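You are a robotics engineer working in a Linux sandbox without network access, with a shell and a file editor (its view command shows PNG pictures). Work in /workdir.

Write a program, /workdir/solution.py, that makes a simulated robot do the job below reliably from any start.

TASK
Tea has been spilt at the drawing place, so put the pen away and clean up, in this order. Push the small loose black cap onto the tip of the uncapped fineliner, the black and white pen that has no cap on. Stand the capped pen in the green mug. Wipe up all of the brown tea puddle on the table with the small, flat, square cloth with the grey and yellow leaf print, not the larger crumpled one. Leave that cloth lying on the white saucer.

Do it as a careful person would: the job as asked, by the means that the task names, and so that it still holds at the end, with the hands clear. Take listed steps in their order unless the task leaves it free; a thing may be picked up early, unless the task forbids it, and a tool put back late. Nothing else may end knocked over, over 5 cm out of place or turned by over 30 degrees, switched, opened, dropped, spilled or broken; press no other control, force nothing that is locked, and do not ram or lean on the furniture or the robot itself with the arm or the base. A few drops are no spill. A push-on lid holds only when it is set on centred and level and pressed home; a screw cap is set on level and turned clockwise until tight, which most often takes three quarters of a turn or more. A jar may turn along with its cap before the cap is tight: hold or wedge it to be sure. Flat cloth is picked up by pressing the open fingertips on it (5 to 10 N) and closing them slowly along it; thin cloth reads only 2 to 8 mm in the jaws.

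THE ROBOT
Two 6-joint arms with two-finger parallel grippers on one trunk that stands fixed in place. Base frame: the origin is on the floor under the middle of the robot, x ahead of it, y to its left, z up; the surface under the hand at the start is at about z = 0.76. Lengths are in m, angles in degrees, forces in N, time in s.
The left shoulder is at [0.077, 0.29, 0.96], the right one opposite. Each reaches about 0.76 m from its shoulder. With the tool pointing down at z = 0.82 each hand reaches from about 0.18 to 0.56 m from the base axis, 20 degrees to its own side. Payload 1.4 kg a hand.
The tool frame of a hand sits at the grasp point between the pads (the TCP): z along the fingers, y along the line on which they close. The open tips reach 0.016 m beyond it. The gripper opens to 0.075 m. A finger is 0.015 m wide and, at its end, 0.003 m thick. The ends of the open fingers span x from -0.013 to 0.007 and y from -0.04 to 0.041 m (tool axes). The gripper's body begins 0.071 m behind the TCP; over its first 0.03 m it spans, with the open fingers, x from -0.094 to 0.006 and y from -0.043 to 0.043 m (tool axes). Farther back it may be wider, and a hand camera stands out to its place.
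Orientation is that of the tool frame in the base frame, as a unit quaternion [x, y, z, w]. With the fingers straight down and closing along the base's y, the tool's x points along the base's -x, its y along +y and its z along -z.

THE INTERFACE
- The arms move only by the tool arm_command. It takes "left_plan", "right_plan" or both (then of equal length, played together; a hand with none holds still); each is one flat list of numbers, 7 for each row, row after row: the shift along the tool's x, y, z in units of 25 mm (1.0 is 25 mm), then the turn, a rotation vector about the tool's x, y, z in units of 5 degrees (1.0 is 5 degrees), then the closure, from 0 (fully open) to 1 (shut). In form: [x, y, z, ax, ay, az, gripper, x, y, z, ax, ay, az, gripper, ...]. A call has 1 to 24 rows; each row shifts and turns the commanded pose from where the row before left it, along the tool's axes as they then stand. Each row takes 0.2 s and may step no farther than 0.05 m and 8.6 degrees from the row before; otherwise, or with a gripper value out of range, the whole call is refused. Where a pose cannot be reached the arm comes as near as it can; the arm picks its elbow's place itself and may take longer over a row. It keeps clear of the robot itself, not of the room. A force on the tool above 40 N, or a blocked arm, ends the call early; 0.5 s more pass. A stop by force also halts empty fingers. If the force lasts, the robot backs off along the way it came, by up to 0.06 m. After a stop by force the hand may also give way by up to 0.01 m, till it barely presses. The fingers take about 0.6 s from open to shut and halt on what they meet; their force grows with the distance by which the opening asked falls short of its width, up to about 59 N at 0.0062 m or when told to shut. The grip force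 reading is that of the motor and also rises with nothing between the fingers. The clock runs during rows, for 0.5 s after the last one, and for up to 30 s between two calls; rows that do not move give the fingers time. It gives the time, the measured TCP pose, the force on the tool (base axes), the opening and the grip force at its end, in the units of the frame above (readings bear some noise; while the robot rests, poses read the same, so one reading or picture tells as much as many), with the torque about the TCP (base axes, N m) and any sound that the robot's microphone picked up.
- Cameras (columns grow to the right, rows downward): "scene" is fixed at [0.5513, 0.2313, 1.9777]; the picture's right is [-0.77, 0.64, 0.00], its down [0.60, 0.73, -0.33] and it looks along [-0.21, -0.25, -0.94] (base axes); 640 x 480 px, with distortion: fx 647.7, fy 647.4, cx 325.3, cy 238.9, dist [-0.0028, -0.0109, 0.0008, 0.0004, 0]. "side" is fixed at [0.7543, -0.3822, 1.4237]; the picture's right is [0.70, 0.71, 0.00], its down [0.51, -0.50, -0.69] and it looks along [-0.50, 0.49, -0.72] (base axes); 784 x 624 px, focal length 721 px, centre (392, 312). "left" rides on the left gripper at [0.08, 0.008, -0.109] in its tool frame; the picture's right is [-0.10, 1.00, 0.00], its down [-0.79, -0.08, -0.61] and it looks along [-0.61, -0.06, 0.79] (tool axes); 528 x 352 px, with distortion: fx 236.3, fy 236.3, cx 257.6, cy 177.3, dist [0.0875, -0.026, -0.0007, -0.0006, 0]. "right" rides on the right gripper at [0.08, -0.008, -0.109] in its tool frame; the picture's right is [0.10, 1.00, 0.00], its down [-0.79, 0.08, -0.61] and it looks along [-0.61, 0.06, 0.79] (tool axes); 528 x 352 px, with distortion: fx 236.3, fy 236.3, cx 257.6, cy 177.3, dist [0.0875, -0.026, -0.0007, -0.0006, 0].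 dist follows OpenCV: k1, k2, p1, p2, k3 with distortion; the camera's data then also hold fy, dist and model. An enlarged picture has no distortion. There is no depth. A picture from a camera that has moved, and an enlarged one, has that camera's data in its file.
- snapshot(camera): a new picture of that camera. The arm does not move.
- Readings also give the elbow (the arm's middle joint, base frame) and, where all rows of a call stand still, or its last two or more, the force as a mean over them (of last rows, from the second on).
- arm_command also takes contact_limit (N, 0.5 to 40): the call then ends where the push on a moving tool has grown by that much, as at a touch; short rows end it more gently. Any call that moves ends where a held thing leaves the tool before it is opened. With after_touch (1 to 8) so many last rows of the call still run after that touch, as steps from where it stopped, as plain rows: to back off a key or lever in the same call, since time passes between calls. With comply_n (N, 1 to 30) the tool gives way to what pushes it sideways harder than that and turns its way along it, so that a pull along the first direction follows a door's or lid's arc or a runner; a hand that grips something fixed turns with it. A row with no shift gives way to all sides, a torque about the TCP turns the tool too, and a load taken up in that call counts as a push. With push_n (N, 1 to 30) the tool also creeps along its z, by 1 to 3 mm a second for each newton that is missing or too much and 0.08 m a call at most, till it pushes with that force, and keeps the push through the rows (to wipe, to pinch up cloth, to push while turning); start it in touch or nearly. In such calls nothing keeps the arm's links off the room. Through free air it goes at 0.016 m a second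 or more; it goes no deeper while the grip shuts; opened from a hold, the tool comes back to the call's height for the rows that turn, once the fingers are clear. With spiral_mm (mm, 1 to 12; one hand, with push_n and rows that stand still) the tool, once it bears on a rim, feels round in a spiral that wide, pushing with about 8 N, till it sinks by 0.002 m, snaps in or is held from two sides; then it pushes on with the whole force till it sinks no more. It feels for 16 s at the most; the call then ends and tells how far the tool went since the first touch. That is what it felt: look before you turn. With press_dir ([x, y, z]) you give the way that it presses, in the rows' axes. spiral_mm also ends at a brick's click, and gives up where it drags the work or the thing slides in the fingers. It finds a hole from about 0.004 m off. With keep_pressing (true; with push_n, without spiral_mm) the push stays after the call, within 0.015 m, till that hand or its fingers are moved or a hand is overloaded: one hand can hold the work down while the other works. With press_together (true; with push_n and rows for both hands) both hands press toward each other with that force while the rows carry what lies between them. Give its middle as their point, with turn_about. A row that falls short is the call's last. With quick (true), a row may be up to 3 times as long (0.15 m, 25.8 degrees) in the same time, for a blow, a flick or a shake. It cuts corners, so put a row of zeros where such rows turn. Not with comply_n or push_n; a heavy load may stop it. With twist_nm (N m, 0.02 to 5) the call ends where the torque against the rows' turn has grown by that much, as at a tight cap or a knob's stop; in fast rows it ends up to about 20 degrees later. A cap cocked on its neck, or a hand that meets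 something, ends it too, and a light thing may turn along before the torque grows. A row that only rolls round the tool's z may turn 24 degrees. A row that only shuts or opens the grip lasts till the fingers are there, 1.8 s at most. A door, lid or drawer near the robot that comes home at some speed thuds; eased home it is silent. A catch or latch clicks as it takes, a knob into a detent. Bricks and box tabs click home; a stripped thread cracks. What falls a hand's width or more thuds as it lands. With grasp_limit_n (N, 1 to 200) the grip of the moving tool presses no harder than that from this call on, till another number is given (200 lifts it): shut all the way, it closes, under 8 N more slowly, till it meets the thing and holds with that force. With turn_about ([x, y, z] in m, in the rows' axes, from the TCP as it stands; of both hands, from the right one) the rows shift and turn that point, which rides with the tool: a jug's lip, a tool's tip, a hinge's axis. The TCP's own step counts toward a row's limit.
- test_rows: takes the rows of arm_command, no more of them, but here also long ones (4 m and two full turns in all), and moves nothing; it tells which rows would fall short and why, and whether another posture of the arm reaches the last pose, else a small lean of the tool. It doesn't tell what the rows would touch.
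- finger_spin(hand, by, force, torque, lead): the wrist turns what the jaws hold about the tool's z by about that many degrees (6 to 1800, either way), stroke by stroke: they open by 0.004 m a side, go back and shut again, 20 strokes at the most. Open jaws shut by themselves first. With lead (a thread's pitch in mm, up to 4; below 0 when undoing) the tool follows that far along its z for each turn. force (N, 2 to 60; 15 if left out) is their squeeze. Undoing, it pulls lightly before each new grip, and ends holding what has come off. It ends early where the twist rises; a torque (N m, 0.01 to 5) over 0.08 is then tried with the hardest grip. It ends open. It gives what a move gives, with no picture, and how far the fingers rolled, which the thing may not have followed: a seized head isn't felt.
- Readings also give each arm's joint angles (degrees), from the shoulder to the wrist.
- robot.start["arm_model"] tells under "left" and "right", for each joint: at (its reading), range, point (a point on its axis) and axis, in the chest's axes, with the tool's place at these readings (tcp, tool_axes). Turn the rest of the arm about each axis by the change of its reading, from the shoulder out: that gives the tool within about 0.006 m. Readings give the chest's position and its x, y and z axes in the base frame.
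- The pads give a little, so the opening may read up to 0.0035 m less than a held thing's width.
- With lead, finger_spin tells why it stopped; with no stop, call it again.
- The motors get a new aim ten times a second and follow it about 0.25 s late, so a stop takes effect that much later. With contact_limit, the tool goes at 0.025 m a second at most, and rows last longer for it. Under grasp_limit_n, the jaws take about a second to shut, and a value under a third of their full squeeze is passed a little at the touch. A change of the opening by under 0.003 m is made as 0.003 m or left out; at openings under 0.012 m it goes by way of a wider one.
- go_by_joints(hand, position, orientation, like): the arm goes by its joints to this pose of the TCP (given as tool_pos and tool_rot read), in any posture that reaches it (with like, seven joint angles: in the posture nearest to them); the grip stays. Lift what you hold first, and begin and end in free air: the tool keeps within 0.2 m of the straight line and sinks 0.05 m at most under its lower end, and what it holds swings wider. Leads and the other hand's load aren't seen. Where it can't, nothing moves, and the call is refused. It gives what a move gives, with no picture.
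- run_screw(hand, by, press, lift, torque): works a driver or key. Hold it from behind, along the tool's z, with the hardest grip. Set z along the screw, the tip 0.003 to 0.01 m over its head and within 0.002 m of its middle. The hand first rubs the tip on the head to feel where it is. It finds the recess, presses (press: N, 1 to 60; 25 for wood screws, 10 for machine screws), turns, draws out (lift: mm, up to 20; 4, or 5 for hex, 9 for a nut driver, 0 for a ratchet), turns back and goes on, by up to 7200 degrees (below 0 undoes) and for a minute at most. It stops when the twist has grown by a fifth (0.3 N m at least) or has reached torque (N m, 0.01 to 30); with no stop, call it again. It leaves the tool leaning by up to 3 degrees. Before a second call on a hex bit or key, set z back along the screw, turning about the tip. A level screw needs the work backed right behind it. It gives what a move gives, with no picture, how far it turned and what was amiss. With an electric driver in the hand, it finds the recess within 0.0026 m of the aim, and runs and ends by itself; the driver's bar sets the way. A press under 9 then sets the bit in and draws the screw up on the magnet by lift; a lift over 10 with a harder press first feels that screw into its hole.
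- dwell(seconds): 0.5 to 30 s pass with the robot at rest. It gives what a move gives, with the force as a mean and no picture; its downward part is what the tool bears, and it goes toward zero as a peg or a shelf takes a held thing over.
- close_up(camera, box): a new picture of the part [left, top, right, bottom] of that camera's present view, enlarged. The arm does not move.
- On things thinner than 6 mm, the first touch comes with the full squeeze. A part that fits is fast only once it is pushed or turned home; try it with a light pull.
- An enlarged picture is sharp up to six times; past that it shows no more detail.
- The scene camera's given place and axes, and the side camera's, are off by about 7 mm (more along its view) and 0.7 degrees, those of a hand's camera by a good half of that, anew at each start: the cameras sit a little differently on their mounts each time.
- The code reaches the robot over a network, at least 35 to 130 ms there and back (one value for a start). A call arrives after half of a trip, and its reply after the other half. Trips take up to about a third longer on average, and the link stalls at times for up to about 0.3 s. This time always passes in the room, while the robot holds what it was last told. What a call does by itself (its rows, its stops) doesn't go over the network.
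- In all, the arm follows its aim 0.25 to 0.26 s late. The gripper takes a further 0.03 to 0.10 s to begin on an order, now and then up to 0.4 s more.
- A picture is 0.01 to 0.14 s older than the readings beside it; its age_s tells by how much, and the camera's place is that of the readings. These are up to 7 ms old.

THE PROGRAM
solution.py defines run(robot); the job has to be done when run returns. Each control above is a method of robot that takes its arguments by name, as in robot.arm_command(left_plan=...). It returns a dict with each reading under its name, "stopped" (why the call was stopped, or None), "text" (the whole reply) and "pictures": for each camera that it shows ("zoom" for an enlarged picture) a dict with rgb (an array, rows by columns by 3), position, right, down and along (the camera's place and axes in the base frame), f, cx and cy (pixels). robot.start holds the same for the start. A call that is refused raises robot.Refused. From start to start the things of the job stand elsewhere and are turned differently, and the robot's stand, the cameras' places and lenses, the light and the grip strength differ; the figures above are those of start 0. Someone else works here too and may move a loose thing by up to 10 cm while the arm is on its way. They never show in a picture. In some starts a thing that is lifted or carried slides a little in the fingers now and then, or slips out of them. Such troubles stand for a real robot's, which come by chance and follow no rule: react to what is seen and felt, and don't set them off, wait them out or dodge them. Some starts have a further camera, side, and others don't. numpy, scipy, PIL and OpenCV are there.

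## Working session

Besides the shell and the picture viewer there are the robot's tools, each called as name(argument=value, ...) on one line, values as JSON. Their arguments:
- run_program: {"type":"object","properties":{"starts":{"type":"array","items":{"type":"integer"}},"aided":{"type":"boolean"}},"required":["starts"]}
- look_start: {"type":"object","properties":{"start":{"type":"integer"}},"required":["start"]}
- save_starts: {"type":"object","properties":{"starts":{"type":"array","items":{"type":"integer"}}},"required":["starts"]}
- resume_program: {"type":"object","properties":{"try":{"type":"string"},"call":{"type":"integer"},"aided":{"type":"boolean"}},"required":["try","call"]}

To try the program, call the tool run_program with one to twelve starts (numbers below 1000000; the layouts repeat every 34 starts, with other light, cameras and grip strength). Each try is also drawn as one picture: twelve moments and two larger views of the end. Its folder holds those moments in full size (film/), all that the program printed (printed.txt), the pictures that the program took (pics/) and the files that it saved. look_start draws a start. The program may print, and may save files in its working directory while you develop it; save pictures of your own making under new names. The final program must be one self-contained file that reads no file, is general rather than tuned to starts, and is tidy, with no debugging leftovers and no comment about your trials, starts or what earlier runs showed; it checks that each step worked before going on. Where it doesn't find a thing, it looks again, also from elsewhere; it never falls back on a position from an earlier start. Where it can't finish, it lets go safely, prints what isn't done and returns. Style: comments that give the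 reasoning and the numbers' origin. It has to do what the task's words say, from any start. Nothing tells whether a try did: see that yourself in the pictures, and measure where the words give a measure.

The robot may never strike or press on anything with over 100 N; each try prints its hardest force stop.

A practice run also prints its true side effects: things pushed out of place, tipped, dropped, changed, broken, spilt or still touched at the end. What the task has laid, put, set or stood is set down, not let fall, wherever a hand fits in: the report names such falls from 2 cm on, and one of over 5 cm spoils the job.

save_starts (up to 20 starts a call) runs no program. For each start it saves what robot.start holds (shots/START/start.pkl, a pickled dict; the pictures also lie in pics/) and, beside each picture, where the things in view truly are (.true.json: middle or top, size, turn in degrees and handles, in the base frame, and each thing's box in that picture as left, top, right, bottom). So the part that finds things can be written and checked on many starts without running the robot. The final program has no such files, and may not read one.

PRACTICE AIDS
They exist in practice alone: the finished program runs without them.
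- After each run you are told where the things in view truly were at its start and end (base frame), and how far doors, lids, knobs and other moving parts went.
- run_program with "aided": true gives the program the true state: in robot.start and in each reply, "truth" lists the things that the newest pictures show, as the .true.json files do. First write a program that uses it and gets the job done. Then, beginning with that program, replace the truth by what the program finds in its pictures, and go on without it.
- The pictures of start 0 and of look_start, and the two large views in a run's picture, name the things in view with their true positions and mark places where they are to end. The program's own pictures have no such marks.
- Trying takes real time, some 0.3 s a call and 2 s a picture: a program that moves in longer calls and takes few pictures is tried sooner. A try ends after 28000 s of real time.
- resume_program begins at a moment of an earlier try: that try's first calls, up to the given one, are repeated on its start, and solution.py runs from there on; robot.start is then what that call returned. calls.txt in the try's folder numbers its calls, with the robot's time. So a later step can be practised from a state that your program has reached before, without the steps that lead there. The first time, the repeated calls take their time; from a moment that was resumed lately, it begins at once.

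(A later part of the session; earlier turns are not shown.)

```bash
cd /workdir; cat src/j_job.py
```

```text
# ---------------------------------------------------------------------------------- looking and handling

OUTLINES = {"pen": WHOLE_PEN, "cap": WHOLE_CAP, "capped pen": CAPPED_PEN}
CLOTH_BUNDLE = Rod((-0.025, 0.0, 0.025), (-1.0, 0.0, 0.0), 0.05, 0.025)     # in the tool's frame


class Grasp:
    """A way of taking a rod from the table: `backward` has its front on the camera's side."""

    def __init__(self, room, hand, name, rod, backward):
        self.hand, self.rod = hand, rod
        if rod.stands:
            self.back, headings = 0.020, hand.bearing(rod.front) + np.radians([-60, 30])
        else:
            self.back = {"pen": 0.075, "cap": 0.028, "capped pen": CAPPED_LENGTH - 0.02}[name]
            headings = np.repeat(heading_of(-rod.axis if backward else rod.axis), 2)
        self.axes, self.mark = room.axes_for(hand, rod.at(self.back), headings, (0, 38), 8 if backward else 20,
                                             but=name, opening=0.04, loaded=False)

    def pose(self, height=0.0):
        if self.rod.stands:     # the pads reach a little past the grip, and leave the mouth free
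            return placed(self.axes, (0.0, 0.0, 0.012), self.rod.at(self.back) + height * UP)
        return placed(self.axes, FINGERTIP, on_table(self.rod.at(self.back), height - 0.001))

    def outcome(self):
        """The hand as it would be with the rod in it."""
        return self.hand.supposing(self.rod.moved(np.linalg.inv(self.pose())))


class Worker:
    """Finds things, takes them up and sets them down."""

    def __init__(self, robot):
        self.rig = Rig(robot)
        self.eyes = Eyes(self.rig)
        self.room = Room(self.rig, self.eyes)
        self.places = self.room.places
        self.misjudged = set()          # things that seemed moved and were not

    def parking(self, hand):
        """Beside the table's near edge, out of every camera's way."""
        side = 1 if hand is self.rig.left else -1
        return pose_of(pointing_down(side * np.pi / 4), [0.2, side * 0.52, 0.97])

    def look_round(self):
        for hand in self.rig.hands:
            hand.go(self.parking(hand), 0.04)
        view = self.room.survey()
        self.eyes.draw_map(view)
        for name in ("pen", "cap", "mug", "saucer", "cloth", "puddle"):
            self.spot(name, view)
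        self.room.far = 0.05 + max(middle_of(place)[0] for place in (MIDDLE, *self.places.values()))

    def spot(self, name, view):
        """Whether the view shows the thing; if so, its place is noted."""
        place = FINDERS[name](view)
        if place is None:
            return False
        if name in self.room.doubted and np.linalg.norm(middle_of(place) - middle_of(self.places[name])) < 0.005:
            self.misjudged.add(name)
        self.places[name] = place
        self.room.doubted.discard(name)
        return True

    def travel(self, hand, target, but=None):
        """Rise clear of the table, and of a mug whose place is in doubt; then go to the target."""
        floor = 0.025 + (MUG_HEIGHT + 0.02) * ("mug" in self.room.doubted)
        lowest = Body(hand, hand.joints).heights.min()
        if lowest < floor:
            hand.withdraw((floor + 0.02 - lowest) * UP)
        self.room.travel(hand, target, but)

    def park(self, hand):
        if np.linalg.norm(twist(hand.pose, self.parking(hand))) > 0.15:
            self.travel(hand, self.parking(hand))
            hand.fingers(FULL_OPENING)

    def uncover(self, point):
        """Move the hands so that the scene camera sees all that lies round the point."""
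        for hand in sorted(self.rig.hands, key=lambda hand: bool(hand.holds)):
            if hand.holds:
                self.travel(hand, self.room.aside(hand, point))
            else:
                self.park(hand)

    def views(self, near):
        """One view of the table after another: from the scene camera, then from a free hand's."""
        self.uncover(near)
        yield self.room.survey()
        for hand in self.rig.hands:
            if hand.holds:
                self.travel(hand, self.room.aside(hand, on_table(hand.pose[:3, 3])))
                yield self.room.survey()
        for hand, side in zip(self.rig.hands, (1, -1)):
            if not hand.holds:
                for y in (0.25, 0.05):
                    spot = np.array([0.43, side * y, TABLE_Z + 0.18])
                    self.travel(hand, pose_of(pointing_down(hand.bearing(spot), 35), spot))
                    yield self.eyes.look(hand)
                self.park(hand)

    def find(self, name):
        """Where the thing is; it is looked for if that is not known."""
        if name in self.room.doubted or name not in self.places:
            near = middle_of(self.places.get(name, MIDDLE))
            if not any(self.spot(name, view) for view in self.views(near)):
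                raise Trouble(f"the {name} is nowhere to be seen")
        return self.places[name]

    def check_places(self, hand):
        """Look from the hand and from above.  Where bare wood shows in a thing's place, it was moved."""
        from_hand = self.eyes.look(hand)
        from_above = self.room.without_arms(self.eyes.whole("scene"))
        for name in ("mug", "saucer", "cloth"):
            if name not in self.places or name in self.room.doubted:
                continue
            middle = middle_of(self.places[name])
            if name == "mug":
                points = np.vstack([circle(middle + height * UP, MUG_RADIUS - 0.009) for height in (0.01, MUG_HEIGHT)])
            elif name == "saucer":
                points = circle(middle + SAUCER_HEIGHT * UP, SAUCER_RADIUS - 0.01)
            else:
                points = middle + 0.7 * (self.places[name][::37] - middle)
            views = [from_above] + [from_hand] * from_hand.located
            bare = max(self.eyes.map.shows_wood(view, points) for view in views)
            DEBUG['bare'](name, bare)
            if bare > (0.3 if name in self.misjudged else 0.06):
                self.room.doubted.add(name)
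                raise Trouble(f"the {name} has been moved")
        return from_hand

    def holder_of(self, name):
        return next((hand for hand in self.rig.hands if hand.holds == name), None)

    def lay_cloth(self, hand, spot, axes):
        self.travel(hand, placed(axes, FINGERTIP, spot + (HOVER + 0.02) * UP), but="saucer")
        self.check_places(hand)
        hand.go(placed(axes, FINGERTIP, spot + 0.015 * UP), 0.012)
        self.check_places(hand)
        hand.release(0.05, 8)
        hand.withdraw((HOVER + 0.02) * UP)

    def set_down(self, hand, heading=0.0):
        """Put what the hand holds on bare wood, a rod with about that heading, and park the hand."""
        if hand.holds == "cloth":
            spots = np.vstack([circle(MIDDLE, radius) for radius in (0.02, 0.04, 0.06, 0.08)])
            spot = spots[np.argmax(self.room.free_under(spots) - 0.2 * np.linalg.norm(spots - MIDDLE, axis=1))]
            axes, _ = self.room.axes_for(hand, spot + 0.02 * UP, hand.bearing(spot) + np.array([-1, 1]))
            self.lay_cloth(hand, spot, axes)
        elif hand.holds:
            target = self.room.onto_table(hand, heading)
            self.travel(hand, shifted(target, 0.05 * UP))
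            self.check_places(hand)
            hand.go(target, 0.008)
            hand.release(0.03)
            hand.withdraw(HOVER * UP)
        self.park(hand)

    def pick(self, name, grasp):
        """Take a rod.  On the way down the hand's camera checks twice that it is where it was."""
        hand = grasp.hand
        self.travel(hand, grasp.pose(HOVER))
        for height in (0.032, 0.0):
            view = self.check_places(hand) if height else self.eyes.look(hand)
            seen, contrast = OUTLINES[name].fit_on_table(grasp.rod, [view], 0.0015)
            DEBUG['pick'](self, hand, name, grasp.rod, seen, contrast, view)
            if contrast < SEEN or np.linalg.norm(seen.middle - grasp.rod.middle) > 0.012:
                self.room.doubted.add(name)
                raise Trouble(f"the {name} has been moved")
            grasp.rod = seen
            if height:
                hand.go(grasp.pose(height), 0.02, within=0.0015)
        hand.fingers(0.034)
        hand.go(grasp.pose(), 0.007, within=0.001 if name == "cap" else None)
        del self.places[name]
        if name == "cap":       # close gently, or the first finger to arrive knocks it over
            hand.fingers(0.018)
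            hand.fingers(0.0, grasp_limit_n=7)
        hand.fingers(0.0, grasp_limit_n=200)
        hand.fingers(0.0, 2)
        if not 0.006 < hand.opening < 0.0135:
            hand.release(0.034)
            raise Trouble(f"the fingers missed the {name}")
        held = grasp.rod.moved(np.linalg.inv(hand.pose))        # the fingers centre it between them
        hand.holds, hand.load = name, Rod(held.front * [1, 0, 1], held.axis * [1, 0, 1], held.length)
        hand.withdraw(0.045 * UP)

    def fetch(self, name, serves, heading=0.0):
        """The hand that holds the rod in a way that `serves` the next step.

        If it cannot be taken up so, it is taken anyhow and laid in the middle, with that heading.
        """
        for _ in range(4):
            hand = self.holder_of(name)
            if hand and serves(hand):
                return hand
            if hand:
                self.set_down(hand, heading)
            rod = self.find(name)
            self.uncover(rod.middle)
            if name == "capped pen":    # either end may stand in the mug
                ways = [(rod, True), (rod.reversed(), True)]
            else:
                ways = [(rod, False)] + [(rod, True)] * (not rod.stands)
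            grasps = [Grasp(self.room, hand, name, *way) for hand in self.rig.hands for way in ways]
            grasps = [grasp for grasp in grasps if grasp.mark > Room.ENOUGH]
            if not grasps:
                raise Trouble(f"the {name} lies out of reach")
            grasp = max(grasps, key=lambda grasp: (serves(grasp.outcome()), not grasp.hand.holds, grasp.mark))
            self.set_down(grasp.hand)
            self.pick(name, grasp)
        raise Trouble(f"the {name} cannot be got into a good grip")


# ---------------------------------------------------------------------------------- capping

class Capping:
    """The left hand holds the pen and the right hand the cap.  Places and forces are given in the
    cap's axes: into it, downward, and across.

    The pen's tip fits the mouth too closely to go in straight.  So it comes slanting down, and a
    little low; its upper edge dips into the mouth, and pushed upward it centres itself there.
    From that seat it can be brought in line and slid in.
    """

    AIM = np.array([-0.001, 0.0045, 0.0])       # the middle of the range from which it finds the seat
    SEAT = np.array([0.0034, 0.0014, 0.0])      # where pictures show the tip when it is seated
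    BEARING = np.array([2.0, -1.2, 0.0])        # the force that keeps it there

    def __init__(self, worker):
        self.worker, self.rig, self.eyes = worker, worker.rig, worker.eyes
        self.left, self.right = self.rig.hands
        self.force, self.postures, self.leads = None, None, None

    def sight(self, hand, outline, views, spread):
        """Where the views show what the hand holds.  It may have slid, so look wider if need be."""
        for times in (1, 3):
            seen, contrast = outline.fit(hand.rod, views, hand.pose, times * np.array(spread))
            DEBUG['meet'](self, hand, outline, seen, contrast, views)
            if contrast > 2 * SEEN:
                break
        if contrast < SEEN:
            name = hand.holds
            self.part()
            self.worker.set_down(hand)
            raise Trouble(f"the {name} is not seen where the hand should hold it")
        return seen

    def measure(self):
        """Learn how the pen and the cap lie in the hands, from two sides.  Gives the tip's place.

        Only their places relative to each other matter.  The cap rides with its hand's camera, and
        the scene camera's picture is laid onto the cap, so the hands' misreadings drop out.
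        """
        left, right = self.rig.hands
        spot = (left.rod.at(0.03) + right.rod.at(0.01)) / 2
        reach = 0.035 + np.linalg.norm(left.rod.front - right.rod.front) / 2
        near, above = (self.eyes.close(camera, spot, reach) for camera in ("right", "scene"))
        right.feel(self.sight(right, CAP_FRONT, [near], [0.0005, 0.0007, 0.001, 0.01, 0.003, 0.01]))
        cap = self.sight(right, CAP_FRONT, [above], [0.0015, 0.0015, 0.0015, 0.005, 0.015, 0.005])
        above.position = above.position + right.rod.front - cap.front
        right.feel(Rod(right.rod.front, cap.axis, CAP_LENGTH))
        left.feel(self.sight(left, PEN_FRONT, [near, above], [0.002, 0.0015, 0.002, 0.01, 0.025, 0.01]))
        DEBUG['tip'](self, 'seen')
        return self.tip

    @property
    def axes(self):
        return basis(-self.right.rod.axis, -UP)

    @property
    def tip(self):
        """Where the readings put the pen's tip."""
        return (self.left.rod.front - self.right.rod.front) @ self.axes

    def pen_pose(self, tilt, tip):
        """The left hand's pose with the pen so tilted, and its tip there."""
        rotation = swing(self.left.rod.axis, self.axes @ level(tilt)) @ self.left.pose[:3, :3]
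        return placed(rotation, self.left.load.front, self.right.rod.front + self.axes @ tip)

    def brace(self):
        """Take the hands' postures, and their commands' leads, as those with no force between them."""
        self.force, self.postures = np.zeros(3), [hand.joints for hand in self.rig.hands]
        self.leads = [hand.command - hand.joints for hand in self.rig.hands]

    def press(self, forces, posture=None):
        """Rows in which pen and cap push on each other with these forces, while the pen goes to a posture."""
        postures = [self.postures[0] if posture is None else posture, self.postures[1]]
        ways = np.linspace(self.postures, postures, len(forces) + 1, axis=1)[:, 1:]
        self.force, self.postures, forces = forces[-1], postures, forces @ self.axes.T
        self.rig.play({hand: np.clip(way + lead + hand.arm.give(way, hand.load.front, sign * forces),
                                     hand.arm.low, hand.arm.high)
                       for hand, way, lead, sign in zip(self.rig.hands, ways, self.leads, (1, -1))})

    def guide(self, tilt, tip, force):
        """Lead the pen to that tilt and place while the force goes over to a new one."""
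        self.press(np.linspace(self.force, force, 9)[1:], self.left.joints_for(self.pen_pose(tilt, tip)))
        DEBUG['tip'](self, 'guided')

    def part(self):
        """Let the force off, and draw the pen back from the cap."""
        if self.force is not None:
            self.press(np.linspace(self.force, 0.0, 4)[1:], self.left.joints)
        self.force = None
        self.left.withdraw(max(self.tip[0] + 0.02, 0.005) * self.right.rod.axis, 0.008)

    def seat(self):
        """Aim, touch, and push the tip into its seat.  False if pictures do not show it there."""
        for short in (0.012, 0.003, 0.0, 0.0, 0.0):
            self.left.go(self.pen_pose(TILT, self.AIM - [short, 0, 0]), 0.01, within=0.0008)
            miss = np.abs(self.measure() - self.AIM)
            if not short and np.all(miss < [0.002, 0.001, 0.001]):
                break
        self.brace()
        for push in (0.3, 2.0):
            self.guide(TILT, self.AIM + [0.003, 0, 0], (push, 0, 0))
        for _ in range(4):
            miss = self.measure() - self.SEAT
            if np.linalg.norm(miss[1:]) < 0.0007 and miss[0] > -0.0012:
                return True
            if not (-0.0003 < miss[1] < 0.006 and abs(miss[2]) < 0.0012 + 1.5 * miss[1] and miss[0] < 0.002):
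                return False        # from here it would slide off the rim
            self.guide(TILT, self.SEAT - miss * [0, 0.3, 0.5], self.BEARING)
        return False

    def slide_in(self):
        """Bring the seated pen in line and slide it in.  False if it goes astray."""
        for share in (2 / 3, 1 / 3, 0.0):
            self.guide(share * TILT, self.SEAT * [1, share, 0] + [0.003 * (1 - share), 0, 0], self.BEARING)
            if np.linalg.norm(self.tip[1:]) > 0.007:
                return False
        for _ in range(5):
            if np.linalg.norm(self.tip[1:]) > 0.006 or self.tip[0] > PEN_SHOULDER - 0.003:
                break
            self.guide(0.0, self.tip * [1, 0, 0], (3, 0, 0))
        return np.linalg.norm(self.tip[1:]) < 0.005 and 0.010 < self.tip[0] < PEN_SHOULDER + 0.008

    def pulse(self, force):
        """Build a force up along the pen and let it off again, within one call: a call that ends
        with the joints wound up counts as blocked, and the robot's backing off would pull the cap off."""
        self.postures, self.leads = [hand.joints for hand in self.rig.hands], (0.0, 0.0)
        rise = np.append(np.linspace(0, force, 7)[1:], force)
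        self.press(np.outer(np.append(rise, rise[::-1] - force / 6 * (np.arange(7) > 0)), (1, 0, 0)))
        DEBUG['tip'](self, 'pulse %g' % force)

    def snap(self):
        """Push the cap home.  It is fast if it is heard to snap, or if it withstands a light pull."""
        for force in (15, 22):
            self.rig.heard = ""
            self.pulse(force)
            if "snap" in self.rig.heard and "pop" not in self.rig.heard:
                return True
        depth = self.tip[0]
        self.pulse(-3.5)        # a loose cap slides at 2 N, a fast one holds over 5 N
        return self.tip[0] > max(depth, PEN_SHOULDER - 0.003) - 0.003

    def join(self):
        """From 4 cm apart to the cap being fast.  False, with the two apart, if it will not go on."""
        self.measure()
        for _ in range(5):
            if self.seat() and self.slide_in() and self.snap():
                return True
            DEBUG['say']('  entry failed', (self.tip * 1000).round(1))
            self.part()
        return False


# ---------------------------------------------------------------------------------- the job

class Job(Worker):
    """The steps of the job.  Each can be begun again after Trouble, from whatever state that left."""

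    def __init__(self, robot):
        super().__init__(robot)
        self.wet_view = None            # the puddle before it was first touched

    def cap_pen(self):
        left, right = self.rig.hands
        while (left.holds, right.holds) != ("pen", "cap"):
            # The pen points away from its hand's camera; the cap's mouth must be in view of its own.
            self.fetch("pen", lambda hand: hand.name == "left" and hand.load.axis[0] < 0, left.bearing(MIDDLE))
            self.fetch("cap", lambda hand: hand.name == "right" and hand.load.axis[0] > -0.5, right.bearing(MIDDLE) + np.pi)
        pen_pose, cap_pose, mark = self.room.meeting(left, right)
        DEBUG['fine_']('meeting', DEBUG['marks'])
        if mark < Room.ENOUGH:
            self.set_down(right)
            raise Trouble("the hands find no room to meet")
        if Body(left, left.joints).gap_to(Body.at(right, cap_pose)) < 0.03:
            self.travel(left, self.room.aside(left, on_table(cap_pose[:3, 3])))
        self.travel(right, cap_pose)
        right.go(cap_pose, within=0.002)
        self.check_places(right)
        self.travel(left, shifted(pen_pose, 0.02 * UP))
        self.eyes.look(left)
        left.go(pen_pose, 0.015)
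        if not Capping(self).join():
            self.set_down(right)
            raise Trouble("the cap did not go on")
        pen = left.rod.reversed()
        right.holds = "capped pen"
        right.feel(Rod(pen.front, pen.axis, CAPPED_LENGTH))
        left.release(0.035)
        left.withdraw(-0.045 * left.pose[:3, 2])

    def pen_stands(self):
        foot = self.find("mug").foot
        self.uncover(foot)
        return pen_in_mug(self.room.close(foot + MUG_HEIGHT * UP, 0.07), foot)

    def stand_pen(self):
        if not self.holder_of("capped pen") and self.pen_stands():
            return
        self.find("mug")
        hand = self.fetch("capped pen", lambda hand: self.room.into_mug(hand)[2] > Room.ENOUGH)
        self.set_down(self.rig.other(hand))
        over, inside, _ = self.room.into_mug(hand)
        DEBUG['fine_']('mug', DEBUG['marks'])
        self.travel(hand, over)
        self.check_places(hand)
        hand.go(over, 0.02, within=0.002)
        hand.go(inside, 0.012)
        self.check_places(hand)
        self.room.stood_pen = level(heading_of(-hand.rod.axis))
        hand.release(0.04)
        hand.withdraw(-0.05 * hand.pose[:3, 2])
        if not self.pen_stands():
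            self.room.doubted.add("mug")
            raise Trouble("the pen is not seen in the mug")

    def plan_pinch(self, hand):
        """Best done square to the cloth's edges, which gives the shortest bundle."""
        points = self.places["cloth"]
        edge = np.radians(cv2.minAreaRect(points[:, :2].astype(np.float32))[2])
        spot = on_table(middle_of(points))
        return self.room.axes_for(hand, spot, hand.bearing(spot) + np.array([-1.2, 1.2]), but="saucer", opening=FULL_OPENING,
                                  liked=lambda heading: 0.85 + 0.15 * np.cos(4 * (heading - edge)))

    def plan_wipe(self, hand, points):
        middle = middle_of(points)
        rim = points[np.argmax(points @ circle(np.zeros(3), 1.0, 8).T, axis=0)]
        return self.room.axes_for(hand, middle + 0.8 * (rim - middle) + 0.005 * UP, hand.bearing(middle) + np.array([-1.5, 1.5]),
                                  rolls=(-20, 20), opening=0.007, loaded=False)

    def plan_laying(self, hand):
        spot = self.places["saucer"] + SAUCER_HEIGHT * UP
        return self.room.axes_for(hand, spot, hand.bearing(spot) + np.array([-1.5, 1.5]), but="saucer", opening=0.05)

    def pinch(self, hand):
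        """Press the open fingertips on the cloth and draw them together slowly."""
        axes, _ = self.plan_pinch(hand)
        spot = on_table(middle_of(self.places["cloth"]))
        self.travel(hand, placed(axes, FINGERTIP, spot + HOVER * UP))
        self.check_places(hand)
        hand.go(placed(axes, FINGERTIP, spot + 0.025 * UP), 0.02, within=0.0015)
        self.check_places(hand)
        hand.go(placed(axes, FINGERTIP, spot + 0.003 * UP), 0.008)
        del self.places["cloth"]
        resting = hand.command
        pressing = resting + hand.arm.give(hand.joints, FINGERTIP, -7 * UP)     # the task says 5 to 10 N
        self.rig.play({hand: np.linspace(resting, pressing, 6)[1:]})
        DEBUG['cloth'](self, hand, 'pressed')
        hand.fingers(0.0, 15, grasp_limit_n=200)
        DEBUG['cloth'](self, hand, 'shut')
        self.rig.play({hand: np.linspace(pressing, resting, 5)[1:]})
        if hand.opening < EMPTY:
            raise Trouble("the fingers did not gather the cloth")
        hand.holds, hand.load = "cloth", CLOTH_BUNDLE
        hand.withdraw(0.075 * UP)
        DEBUG['cloth'](self, hand, 'lifted')

    def take_cloth(self, *plans):
        """The hand with the cloth, which can carry out the first plan and, if it may be, the others."""
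        for _ in range(3):
            hand = self.holder_of("cloth")
            if hand and plans[0](hand)[1] > Room.ENOUGH:
                return hand
            for hand in self.rig.hands:     # a hand that cannot use the cloth passes it on by way of the table
                self.set_down(hand)
            self.find("cloth")
            marks = {hand: [plan(hand)[1] for plan in (self.plan_pinch, *plans)] for hand in self.rig.hands}
            DEBUG['fine_']('cloth marks', {h.name: np.round(m, 2) for h, m in marks.items()})
            hand = max(marks, key=lambda hand: (*(mark > Room.ENOUGH for mark in marks[hand]), min(marks[hand])))
            if marks[hand][0] < Room.ENOUGH:
                break
            self.pinch(hand)
        raise Trouble("the cloth cannot be brought to where it is needed")

    def rub(self, hand, points, slant):
        """Sweep the cloth over the points in strokes 12 mm apart, pressing lightly.  Gives its track."""
        axes, _ = self.plan_wipe(hand, points)
        DEBUG['fine_']('wipe', DEBUG['marks'])
        across = level(heading_of(axes[:, 1]) + slant)      # sideways the leaning fingers do not dig in
        ahead = np.cross(across, UP)
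        lines = np.linspace((points @ ahead).max(), (points @ ahead).min(), 2 + int(np.ptp(points @ ahead) / 0.012))
        corners = []
        for k, line in enumerate(lines):
            near = points[np.abs(points @ ahead - line) < 0.012] @ across
            if len(near):
                corners += [on_table(line * ahead + end * across, 0.005) for end in (near.min() - 0.005, near.max() + 0.005)[::(-1) ** k]]
        spots = np.vstack([np.linspace(a, b, 2 + int(np.linalg.norm(b - a) / 0.01))[1:] for a, b in zip(corners, corners[1:])])

        # Draw the spots that lie too near the mug, or too far off, toward the one that is easiest.
        def ease(spots):
            bodies = (Body.at(hand, placed(axes, FINGERTIP, spots + height * UP), loaded=False) for height in (0, HOVER))
            return np.min([self.room.marks(body)[0] for body in bodies], axis=(0, 1))
        easiest = spots[np.argmax(ease(spots))]
        if ease(easiest) < Room.ENOUGH:
            raise Trouble("some tea lies out of reach")
        drawn = spots + np.linspace(0, 1, 21)[:, None, None] * (easiest - spots)
        spots = drawn[np.argmax(ease(drawn) > Room.ENOUGH, axis=0), np.arange(len(spots))]
        self.travel(hand, placed(axes, FINGERTIP, spots[0] + HOVER * UP))
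        self.check_places(hand)
        hand.go(placed(axes, FINGERTIP, spots[0]), 0.012)
        postures = hand.joints_for(placed(axes, FINGERTIP, spots))
        going = np.gradient(spots, axis=0)
        forces = -4 * UP + 3 * going / np.maximum(np.linalg.norm(going, axis=1, keepdims=True), 0.004)
        forces *= np.minimum(np.minimum(np.arange(len(spots)) + 1, np.arange(len(spots))[::-1]) / 2, 1)[:, None]
        self.rig.play({hand: hand.led(postures) + hand.arm.give(postures, FINGERTIP, forces)})
        DEBUG['cloth'](self, hand, 'rubbed')
        hand.withdraw(HOVER * UP)
        return spots

    def wipe_tea(self):
        self.find("saucer")
        puddle = self.find("puddle")
        middle = middle_of(puddle)
        hand = self.take_cloth(lambda hand: self.plan_wipe(hand, middle + 0.3 * (puddle - middle)),
                               lambda hand: self.plan_wipe(hand, puddle), self.plan_laying)
        aside = self.room.aside(hand, middle)

        def look():
            self.travel(hand, aside)
            return self.room.close(middle, 0.10)

        def near(points, others, reach):
            return cKDTree(np.reshape(others, (-1, 3))[:, :2]).query(points[:, :2])[0] < reach

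        if not self.wet_view:
            self.wet_view = look()
            self.spot("puddle", self.wet_view)          # it has had time to spread
            puddle = self.places["puddle"]
        self.rub(hand, puddle, 0.0)
        wet, dry = tea_left(self.wet_view, look(), puddle), []
        DEBUG['wet'](self, wet, puddle)
        wider = middle + 1.3 * (puddle - middle)        # the first pass pushes some tea past the edges
        for count, slant in enumerate(np.radians([35, -35, 0, 35, -35])):
            track = self.rub(hand, wet if count else np.vstack([wet, wider]), slant)
            before, wet = wet, tea_left(self.wet_view, look(), puddle)
            DEBUG['wet'](self, wet, puddle)
            if len(wet) < 0.05 * len(puddle):           # a speck that rubbing does not change is in the wood
                dry += list(wet[near(wet, before, 0.003) & near(wet, track, 0.012)])
            wet = wet[~near(wet, dry, 0.003)]
            if len(wet) < 10:                           # square millimetres: less than one drop
                return
        raise Trouble("some tea is left")

    def cloth_lies(self):
        """Whether the cloth lies on the saucer, well within its rim."""
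        saucer = self.find("saucer")
        off = np.linalg.norm(middle_of(self.find("cloth"))[:2] - saucer[:2])
        DEBUG['fine_']('cloth off the saucer by', off)
        return off < 0.6 * SAUCER_RADIUS

    def leave_cloth(self):
        if not self.holder_of("cloth") and self.cloth_lies():
            return
        saucer = self.find("saucer")
        hand = self.take_cloth(self.plan_laying)
        self.lay_cloth(hand, saucer + 0.006 * UP, self.plan_laying(hand)[0])
        if not self.cloth_lies():
            raise Trouble("the cloth does not lie on the saucer")

    def let_go(self):
        for hand in sorted(self.rig.hands, key=lambda hand: bool(hand.holds)):
            self.set_down(hand)

    def attempt(self, name, step, times):
        """Whether the step got done.  Before each try, things that were moved are looked for."""
        for _ in range(times):
            try:
                for thing in sorted(self.room.doubted & {"mug", "saucer"}):
                    self.find(thing)
                step()
                return True
            except Trouble as trouble:
                DEBUG['say'](f"While {name}, {trouble}.")
        return False


def run(robot):
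    job = Job(robot)
    steps = {"capping the pen": job.cap_pen, "standing the pen in the mug": job.stand_pen,
             "wiping up the tea": job.wipe_tea, "leaving the cloth on the saucer": job.leave_cloth}
    undone = []
    job.look_round()
    for name, step in steps.items():
        if (undone and step == job.stand_pen) or not job.attempt(name, step, 6):
            undone.append(name)
    job.attempt("letting go", job.let_go, 3)
    print("Not done:", ", ".join(undone) or "nothing")
```

```bash
cd /workdir; cat src/f_arms.py src/g_eyes.py
```

```text
# ---------------------------------------------------------------------------------- arms

class Arm:
    """Kinematics of one arm in the frame of its readings; all methods take stacks of postures."""

    JOINTS = [0, 1, 3, 4, 5, 6]         # the third of the seven readings is no joint on this arm
    STIFFNESS = np.array([80, 80, 80, 10, 10, 10])      # N m per radian, from pushes on the table

    def __init__(self, model, chest):
        self.home = np.radians(model["at"])[self.JOINTS]
        self.low, self.high = np.radians(model["range"])[self.JOINTS].T
        self.points = apply(chest, np.array(model["point"])[self.JOINTS])
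        self.axes = unit(np.array(model["axis"])[self.JOINTS] @ chest[:3, :3].T)
        tool_axes = Rotation.from_matrix(np.transpose(model["tool_axes"])).as_matrix()
        self.tool = chest @ pose_of(tool_axes, model["tcp"])

    def chain(self, joints):
        """The tool's pose, and a point and the direction of each joint's axis."""
        moved, points, axes = pose_of(np.eye(3), 0.0), [], []
        for k, (point, axis) in enumerate(zip(self.points, self.axes)):
            rotation = turn(np.multiply.outer(joints[..., k] - self.home[k], axis))
            moved = moved @ pose_of(rotation, point - rotation @ point)
            points.append(moved[..., :3, :3] @ point + moved[..., :3, 3])
            axes.append(moved[..., :3, :3] @ axis)
        return moved @ self.tool, np.stack(points, axis=-2), np.stack(axes, axis=-2)

    def pose(self, joints):
        return self.chain(joints)[0]

    def pose_and_jacobian(self, joints):
        pose, points, axes = self.chain(joints)
        columns = np.concatenate([np.cross(axes, pose[..., None, :3, 3] - points), axes], axis=-1)
        return pose, np.swapaxes(columns, -1, -2)

    def solve(self, target, guess):
        """Joints for the target, and how far they miss it (a radian counts as 0.2 m)."""
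        scale = np.array([1, 1, 1, 0.2, 0.2, 0.2])
        joints = np.broadcast_to(guess, target.shape[:-2] + (6,))
        for _ in range(30):
            pose, jacobian = self.pose_and_jacobian(joints)
            error, jacobian = twist(pose, target) * scale, jacobian * scale[:, None]
            if np.abs(error).max() < 1e-5:
                break
            across = np.swapaxes(jacobian, -1, -2)
            step = (across @ np.linalg.solve(jacobian @ across + 1e-5 * np.eye(6), error[..., None]))[..., 0]
            step *= np.minimum(1, 0.5 / (np.abs(step).max(axis=-1, keepdims=True) + 1e-9))
            joints = np.clip(joints + step, self.low, self.high)
        return joints, np.linalg.norm(error, axis=-1)

    def leeway(self, joints):
        """A mark: 1 with the joints 20 degrees off their ends, and 3 cm short of full stretch."""
        shoulder, elbow, wrist = np.moveaxis(self.chain(joints)[1][..., 1:4, :], -2, 0)
        upper, lower, span = np.linalg.norm([elbow - shoulder, wrist - elbow, wrist - shoulder], axis=-1)
        margin = np.minimum(joints - self.low, self.high - joints).min(axis=-1)
        return np.minimum(margin / np.radians(20), (upper + lower - span) / 0.03)

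    def give(self, joints, tool_point, force):
        """How far past a posture the soft joints must be sent to exert a force at that point."""
        pose, jacobian = self.pose_and_jacobian(joints)
        torque = np.cross(pose[..., :3, :3] @ tool_point, force)
        wrench = np.concatenate([np.broadcast_to(force, torque.shape), torque], axis=-1)
        return np.sum(jacobian * wrench[..., None], axis=-2) / self.STIFFNESS


class Misreading:
    """What lies between an arm's reading and its true pose on the map, learnt from sightings.

    A Gaussian process: the map's own offset and the joints' zero errors stay the same, while the
    joints' sag changes smoothly with the posture, and their play differs from one stop to the next.
    """

    MAP = np.array([0.012, 0.012, 0.004, 0.01, 0.01, 0.012]) ** 2
    ZEROS = np.radians([0.7, 1.5, 1.5, 1.5, 1.0, 1.0]) ** 2
    SAG = np.radians([0.2, 0.6, 0.6, 0.6, 0.4, 0.4]) ** 2
    SAG_SCALE = np.radians([150, 35, 35, 45, 45, 120])
    PLAY = np.array([0.0007] * 3 + [0.003] * 3) ** 2

    def __init__(self, arm):
        self.arm, self.postures, self.errors, self.weights = arm, np.zeros((0, 6)), [], np.zeros(0)

    def covariance(self, first, second):
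        def levers(postures):
            pose, jacobian = self.arm.pose_and_jacobian(postures)
            of_map = np.tile(np.eye(6), (len(postures), 1, 1))
            of_map[:, :3, 3:] = np.cross(pose[:, None, :3, 3] - MIDDLE, np.eye(3))
            return np.concatenate([jacobian, of_map], axis=2)
        apart = np.sum(((first[:, None] - second) / self.SAG_SCALE) ** 2, axis=2, keepdims=True)
        variances = np.concatenate([self.ZEROS + self.SAG * np.exp(-apart / 2),
                                    self.MAP + 0 * apart], axis=2)
        blocks = np.einsum("aik,abk,bjk->aibj", levers(first), variances, levers(second))
        return blocks.reshape(6 * len(first), 6 * len(second))

    def learn(self, joints, true_pose):
        self.postures = np.vstack([self.postures, joints])
        self.errors.append(twist(self.arm.pose(joints), true_pose))
        play = np.tile(self.PLAY, (len(self.errors), 1))
        play[-1] /= 9                   # the newest sighting shows how the play lies now
        covariance = self.covariance(self.postures, self.postures) + np.diag(play.ravel())
        self.weights = np.linalg.solve(covariance, np.ravel(self.errors))

    def at(self, joints):
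        return self.covariance(joints[None], self.postures) @ self.weights if self.errors else np.zeros(6)


class Hand:
    """One arm with its gripper and camera.  Poses given to it and by it are true ones, on the map."""

    # Friction holds each joint this far behind its command (measured from small steps).
    DEAD_BAND = np.radians([0.17, 0.62, 0.37, 0.25, 0.22, 0.25])

    def __init__(self, rig, name):
        start = rig.robot.start
        self.rig, self.name = rig, name
        self.arm = Arm(start["arm_model"][name],
                       pose_of(np.transpose(start["chest axes"]), start["chest position"]))
        self.shoulder = self.arm.points[0]
        self.misreading = Misreading(self.arm)
        self.read(start)
        self.command = self.joints.copy()           # the posture that the rows have asked for
        self.closure = 0.0
        self.holds, self.load = None, None          # the name of what it holds, and that in tool axes
        # The camera in the tool's frame: as it is given, and as it truly sits.
        self.given_mount = np.linalg.inv(self.arm.pose(self.joints)) @ View(start["pictures"][name]).pose
        self.mount = self.given_mount.copy()

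    def read(self, reply):
        def value(key):
            return np.array(reply[self.name + "_" + key], float)
        # The tool's place is read more finely than the joints' angles are, so solve for these.
        reading = pose_of(Rotation.from_quat(value("tool_rot")).as_matrix(), value("tool_pos"))
        self.joints = self.arm.solve(reading, np.radians(value("joint angles"))[Arm.JOINTS])[0]
        self.opening = float(value("opening"))

    @property
    def pose(self):
        return twisted(self.arm.pose(self.joints), self.misreading.at(self.joints))

    @property
    def rod(self):
        """What the hand holds, on the map."""
        return self.load.moved(self.pose)

    def feel(self, rod):
        """Take it that what the hand holds lies there on the map."""
        self.load = rod.moved(np.linalg.inv(self.pose))

    def supposing(self, load):
        """A copy to plan with, which has that load."""
        hand = copy.copy(self)
        hand.load = load
        return hand

    def bearing(self, point):
        return heading_of(point - self.shoulder)

    def joints_for(self, targets):
        """The posture for a pose, or the postures for a stack of poses that lie near each other."""
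        joints = self.arm.home
        for _ in range(3):
            error = self.misreading.at(joints.reshape(-1, 6).mean(axis=0))
            joints, miss = self.arm.solve(twisted(targets, -error), joints)
        if miss.max() > 0.005:
            raise Trouble(f"the {self.name} hand cannot reach that far")
        return joints

    def paced(self, postures, step):
        """The way through the postures in rows of at most `step`, short at first and last: less swaying."""
        way = np.vstack([self.joints, postures])
        poses = self.arm.pose(way)
        change = twist(poses[:-1], poses[1:])
        rows = np.cumsum(np.maximum(np.linalg.norm(change[:, :3], axis=1) / step,
                                    np.linalg.norm(change[:, 3:], axis=1) / min(4 * step, 0.12)) + 1e-6)
        count = np.arange(1 + np.ceil(rows[-1]))
        parts = np.cumsum(np.minimum(np.minimum(count + 0.6, count[::-1] + 0.3), 1))
        return interp1d(np.append(0, rows / rows[-1]), way, axis=0)(parts / parts[-1])

    def led(self, postures):
        """Commands that lead each joint by its friction, so that it follows the postures closely."""
        lead = np.clip(self.command - self.joints, -self.DEAD_BAND, self.DEAD_BAND)
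        commands = []
        for before, posture in zip(np.vstack([self.joints, postures]), postures):
            going = np.clip((posture - before) / np.radians(0.15), -1, 1)
            lead = lead + np.abs(going) * (np.sign(going) * self.DEAD_BAND - lead)
            commands.append(posture + lead)
        return np.array(commands)

    def rows(self, commands, closures):
        poses = self.arm.pose(np.vstack([self.command, commands]))
        steps = np.linalg.inv(poses[:-1]) @ poses[1:]
        self.command, self.closure = commands[-1], closures[-1]
        return np.column_stack([steps[:, :3, 3] / 0.025, np.degrees(rotvec_of(steps[:, :3, :3])) / 5,
                                closures]).ravel().tolist()

    def follow(self, postures, step=0.035):
        self.rig.play({self: self.led(self.paced(postures, step))})

    def go(self, target, step=0.035, within=None):
        """Move straight to the target; then, if asked, correct the pose to `within` that."""
        goal, start = self.joints_for(target), self.arm.pose(self.joints)
        parts = np.linspace(0, 1, 9)[1:]
        by_joints = self.joints + parts[:, None] * (goal - self.joints)
        straight, miss = self.arm.solve(between(start, self.arm.pose(goal), parts), by_joints)
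        self.follow(straight if miss.max() < 0.002 else by_joints, step)
        if within:
            self.settle(goal, within)

    def withdraw(self, shift, step=0.015):
        """Move off by this shift; at the end of the arm's reach, toward the shoulder as well."""
        inward = np.multiply.outer(np.linspace(0, -0.08, 17), level(self.bearing(self.pose[:3, 3])))
        start = self.arm.pose(self.joints)
        ways, miss = self.arm.solve(shifted(start, (shift + inward)[:, None] * np.linspace(0, 1, 7)[1:, None]), self.joints)
        self.follow(ways[np.argmin(np.maximum(miss.max(axis=1), 0.001))], step)

    def settle(self, goal, within):
        """Small steps toward the posture.  Each lands about a millimetre off, so try a few."""
        owed = 0.0
        for _ in range(6):
            change = twist(self.arm.pose(self.joints), self.arm.pose(goal))
            if np.linalg.norm(change * [1, 1, 1, 0.05, 0.05, 0.05]) < within:
                break
            error = np.clip(goal - self.joints, -0.03, 0.03)
            lead = self.DEAD_BAND * np.clip(error / np.radians([0.3, 0.15, 0.3, 0.4, 0.4, 0.4]), -1, 1)
            self.rig.play({self: np.linspace(self.command, goal + lead + owed, 3)[1:]})
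            owed = owed + 0.4 * error

    def fingers(self, opening, rows=1, **options):
        """Open or shut the fingers, by even steps over so many rows."""
        self.rig.play({self: np.tile(self.command, (rows, 1))}, 1 - opening / FULL_OPENING, **options)

    def release(self, opening, rows=3):
        self.holds = self.load = None
        self.fingers(opening, rows)


class Rig:
    """Both hands, and the one way by which they are moved."""

    def __init__(self, robot):
        self.robot = robot
        self.left, self.right = self.hands = Hand(self, "left"), Hand(self, "right")
        self.heard = ""

    def other(self, hand):
        return self.right if hand.name == "left" else self.left

    def play(self, paths, closure=None, **options):
        """Send commanded postures, equally many for each hand.  Trouble if that is cut short."""
        paths = self.fine_enough(paths)
        count = len(next(iter(paths.values())))
        closures = {hand: np.linspace(hand.closure, hand.closure if closure is None else closure, count + 1)[1:]
                    for hand in paths}
        for first in range(0, count, 24):
            part = slice(first, first + 24)
            reply = self.robot.arm_command(**options, **{
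                hand.name + "_plan": hand.rows(path[part], closures[hand][part]) for hand, path in paths.items()})
            self.heard += str(reply.get("heard") or "")
            for hand in self.hands:
                hand.read(reply)
                if reply["stopped"] and hand in paths:      # the robot has set its own aim
                    hand.command = hand.joints.copy()
            for hand in self.hands:
                if hand.holds and hand.opening < EMPTY:
                    name, hand.holds, hand.load = hand.holds, None, None
                    raise Trouble(f"the {name} slipped out of the {hand.name} hand")
            if reply["stopped"]:
                raise Trouble(f"a move was stopped: {reply['stopped']}")

    @staticmethod
    def fine_enough(paths):
        """Split rows that would step farther than the 0.05 m and 8.6 degrees allowed."""
        starts = {hand: np.vstack([hand.command, path]) for hand, path in paths.items()}
        parts = 1
        for hand, postures in starts.items():
            poses = hand.arm.pose(postures)
            change = twist(poses[:-1], poses[1:])
            sizes = np.maximum(np.linalg.norm(change[:, :3], axis=1) / 0.046,
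                               np.linalg.norm(change[:, 3:], axis=1) / np.radians(8.2))
            parts = np.maximum(parts, np.ceil(sizes).astype(int))
        return {hand: np.vstack([np.linspace(a, b, n + 1)[1:] for a, b, n in zip(p, p[1:], parts)])
                for hand, p in starts.items()}


# ---------------------------------------------------------------------------------- cameras

def own_gripper(view):
    """The dark grey part of a hand camera's picture that hangs together with its lower edge."""
    smooth = blur(view.rgb.astype(np.float32), 1.5)
    dark = (smooth.max(axis=2) < 85) & (np.ptp(smooth, axis=2) < 22)
    dark[int(0.8 * len(dark)):] = True
    labels = cv2.connectedComponents(morph(dark, cv2.MORPH_OPEN, 3).astype(np.uint8))[1]
    return morph(labels == labels[-1, labels.shape[1] // 2], cv2.MORPH_DILATE, 7)


def camera_shift(view, opening):
    """How far a hand's camera sits from its given place: the shift that lays the fingers' outlines
    on edges of the picture.  The view's pose is that in the tool's frame."""
    parts = (np.arange(9)[:, None, None] + 0.5) / 9
    points, normals = [], []
    for side in (-1, 1):
        corners = (FINGER_OUTLINE + [0.0, opening / 2, 0.0]) * [1, side, 1]
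        points.append((corners[:-1] + parts * np.diff(corners, axis=0)).reshape(-1, 3))
        along = unit(np.diff(view.project(corners), axis=0)) * side
        normals.append(np.tile(along[:, ::-1] * [1, -1], (len(parts), 1)))
    points, normals = np.vstack(points), np.vstack(normals)
    red = blur(np.log(view.rgb[..., 0].astype(np.float32) + 15), 0.9)
    slopes = np.gradient(red)[::-1]
    best = np.zeros(3)
    for step, count in ((0.0012, 10), (0.0004, 3), (0.00013, 3)):
        shifts = best + step * np.array(list(itertools.product(range(-count, count + 1), repeat=3)))
        pixels = np.moveaxis(view.project(points - shifts[:, None]), -1, 0)[::-1]
        slope = np.stack([map_coordinates(s, pixels, order=1) for s in slopes], axis=-1)
        fit = np.sum(slope * normals, axis=-1) / np.sqrt(np.sum(slope ** 2, axis=-1) + 0.15 ** 2)
        best = shifts[np.argmax(fit.mean(axis=1))]
    return best


class Eyes:
    """Takes pictures and gives them with their camera's true pose on the map."""

    def __init__(self, rig):
        self.rig, self.robot = rig, rig.robot
        self.first = {name: View(picture) for name, picture in self.robot.start["pictures"].items()}
        self.map = None
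        self.shifts = {hand: [] for hand in rig.hands}
        self.first_postures = {hand: hand.joints for hand in rig.hands}
        for hand in rig.hands:
            self.calibrate(hand, self.first[hand.name])

    def calibrate(self, hand, view):
        view.pose = hand.given_mount
        self.shifts[hand].append(camera_shift(view, hand.opening))
        hand.mount = shifted(hand.given_mount, np.median(self.shifts[hand], axis=0))
        view.pose = hand.pose @ hand.mount

    def camera(self, name):
        """A camera as it stands now, to work out where things will show in it."""
        view = copy.copy(self.first[name])
        for hand in self.rig.hands:
            if hand.name == name:
                view.pose = hand.pose @ hand.mount
        return view

    def whole(self, name):
        view = View(self.robot.snapshot(camera=name)["pictures"][name])
        view.pose = self.camera(name).pose
        return view

    def enlarged(self, name, middle, times):
        """The part of a camera's picture round the pixel `middle`."""
        camera = self.camera(name)
        half = camera.size / times / 2
        middle = np.clip(middle, half, camera.size - half)
        box = [int(round(edge)) for edge in np.append(middle - half, middle + half)]
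        view = View(self.robot.close_up(camera=name, box=box)["pictures"]["zoom"])
        view.pose = camera.pose
        return view

    def close(self, name, point, reach):
        """An enlarged picture that shows what lies within `reach` of the point."""
        camera = self.camera(name)
        times = np.clip(camera.size[1] * camera.pixel_size(point) / (2 * reach), 1.05, 6)
        return self.enlarged(name, camera.project(point), times)

    def survey(self, area=WORK_AREA, detail=0.0009):
        """One large scene picture of the area, put together from enlarged ones."""
        whole = self.whole("scene")
        corners = [on_table((x, y), z) for x in area[:2] for y in area[2:] for z in (0.0, MUG_HEIGHT)]
        times = np.clip(whole.pixel_size(np.mean(corners, axis=0)) / detail, 1.05, 6)
        pixels = whole.project(corners)
        low, high = np.maximum(pixels.min(axis=0), 0), np.minimum(pixels.max(axis=0), whole.size)
        outline = cv2.convexHull(pixels.astype(np.float32))
        large = copy.copy(whole)
        large.dist, large.focal, large.centre = np.zeros(5), whole.focal * times, (whole.centre - low) * times
        columns, rows = np.meshgrid(*(np.arange(n) for n in ((high - low) * times).astype(int)))
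        rays = np.dstack([(np.dstack([columns, rows]) - large.centre) / large.focal, np.ones(rows.shape)])
        points = apply(whole.pose, rays)
        coarse, _ = whole.sample(points)
        large.rgb = coarse.copy()
        tile = whole.size / times
        counts = np.ceil((high - low) / (tile - 4)).astype(int)
        for place in itertools.product(*map(range, counts)):
            middle = low + (np.array(place) + 0.5) * (high - low) / counts
            if cv2.pointPolygonTest(outline, tuple(middle), True) > -0.2 * tile[1]:
                fine, seen = self.enlarged("scene", middle, times).sample(points)
                gain = np.median((coarse[seen] + 1) / (fine[seen] + 1), axis=0)     # exposure varies
                large.rgb[seen] = fine[seen] * gain
        return large

    def draw_map(self, view):
        self.map = TableMap(view)
        for hand, joints in self.first_postures.items():
            self.learn(hand, joints, copy.copy(self.first[hand.name]))

    def learn(self, hand, joints, view):
        """From its camera's view in that posture, the hand learns where it truly was."""
        view.hidden = own_gripper(view)
        view.located = self.map.locate(view)
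        DEBUG['located'](hand, view)
        if view.located:
            hand.misreading.learn(joints, view.pose @ np.linalg.inv(hand.mount))

    def look(self, hand):
        view = self.whole(hand.name)
        if hand.opening > 0.07 and len(self.shifts[hand]) < 3:
            self.calibrate(hand, view)
        self.learn(hand, hand.joints, view)
        return view
```

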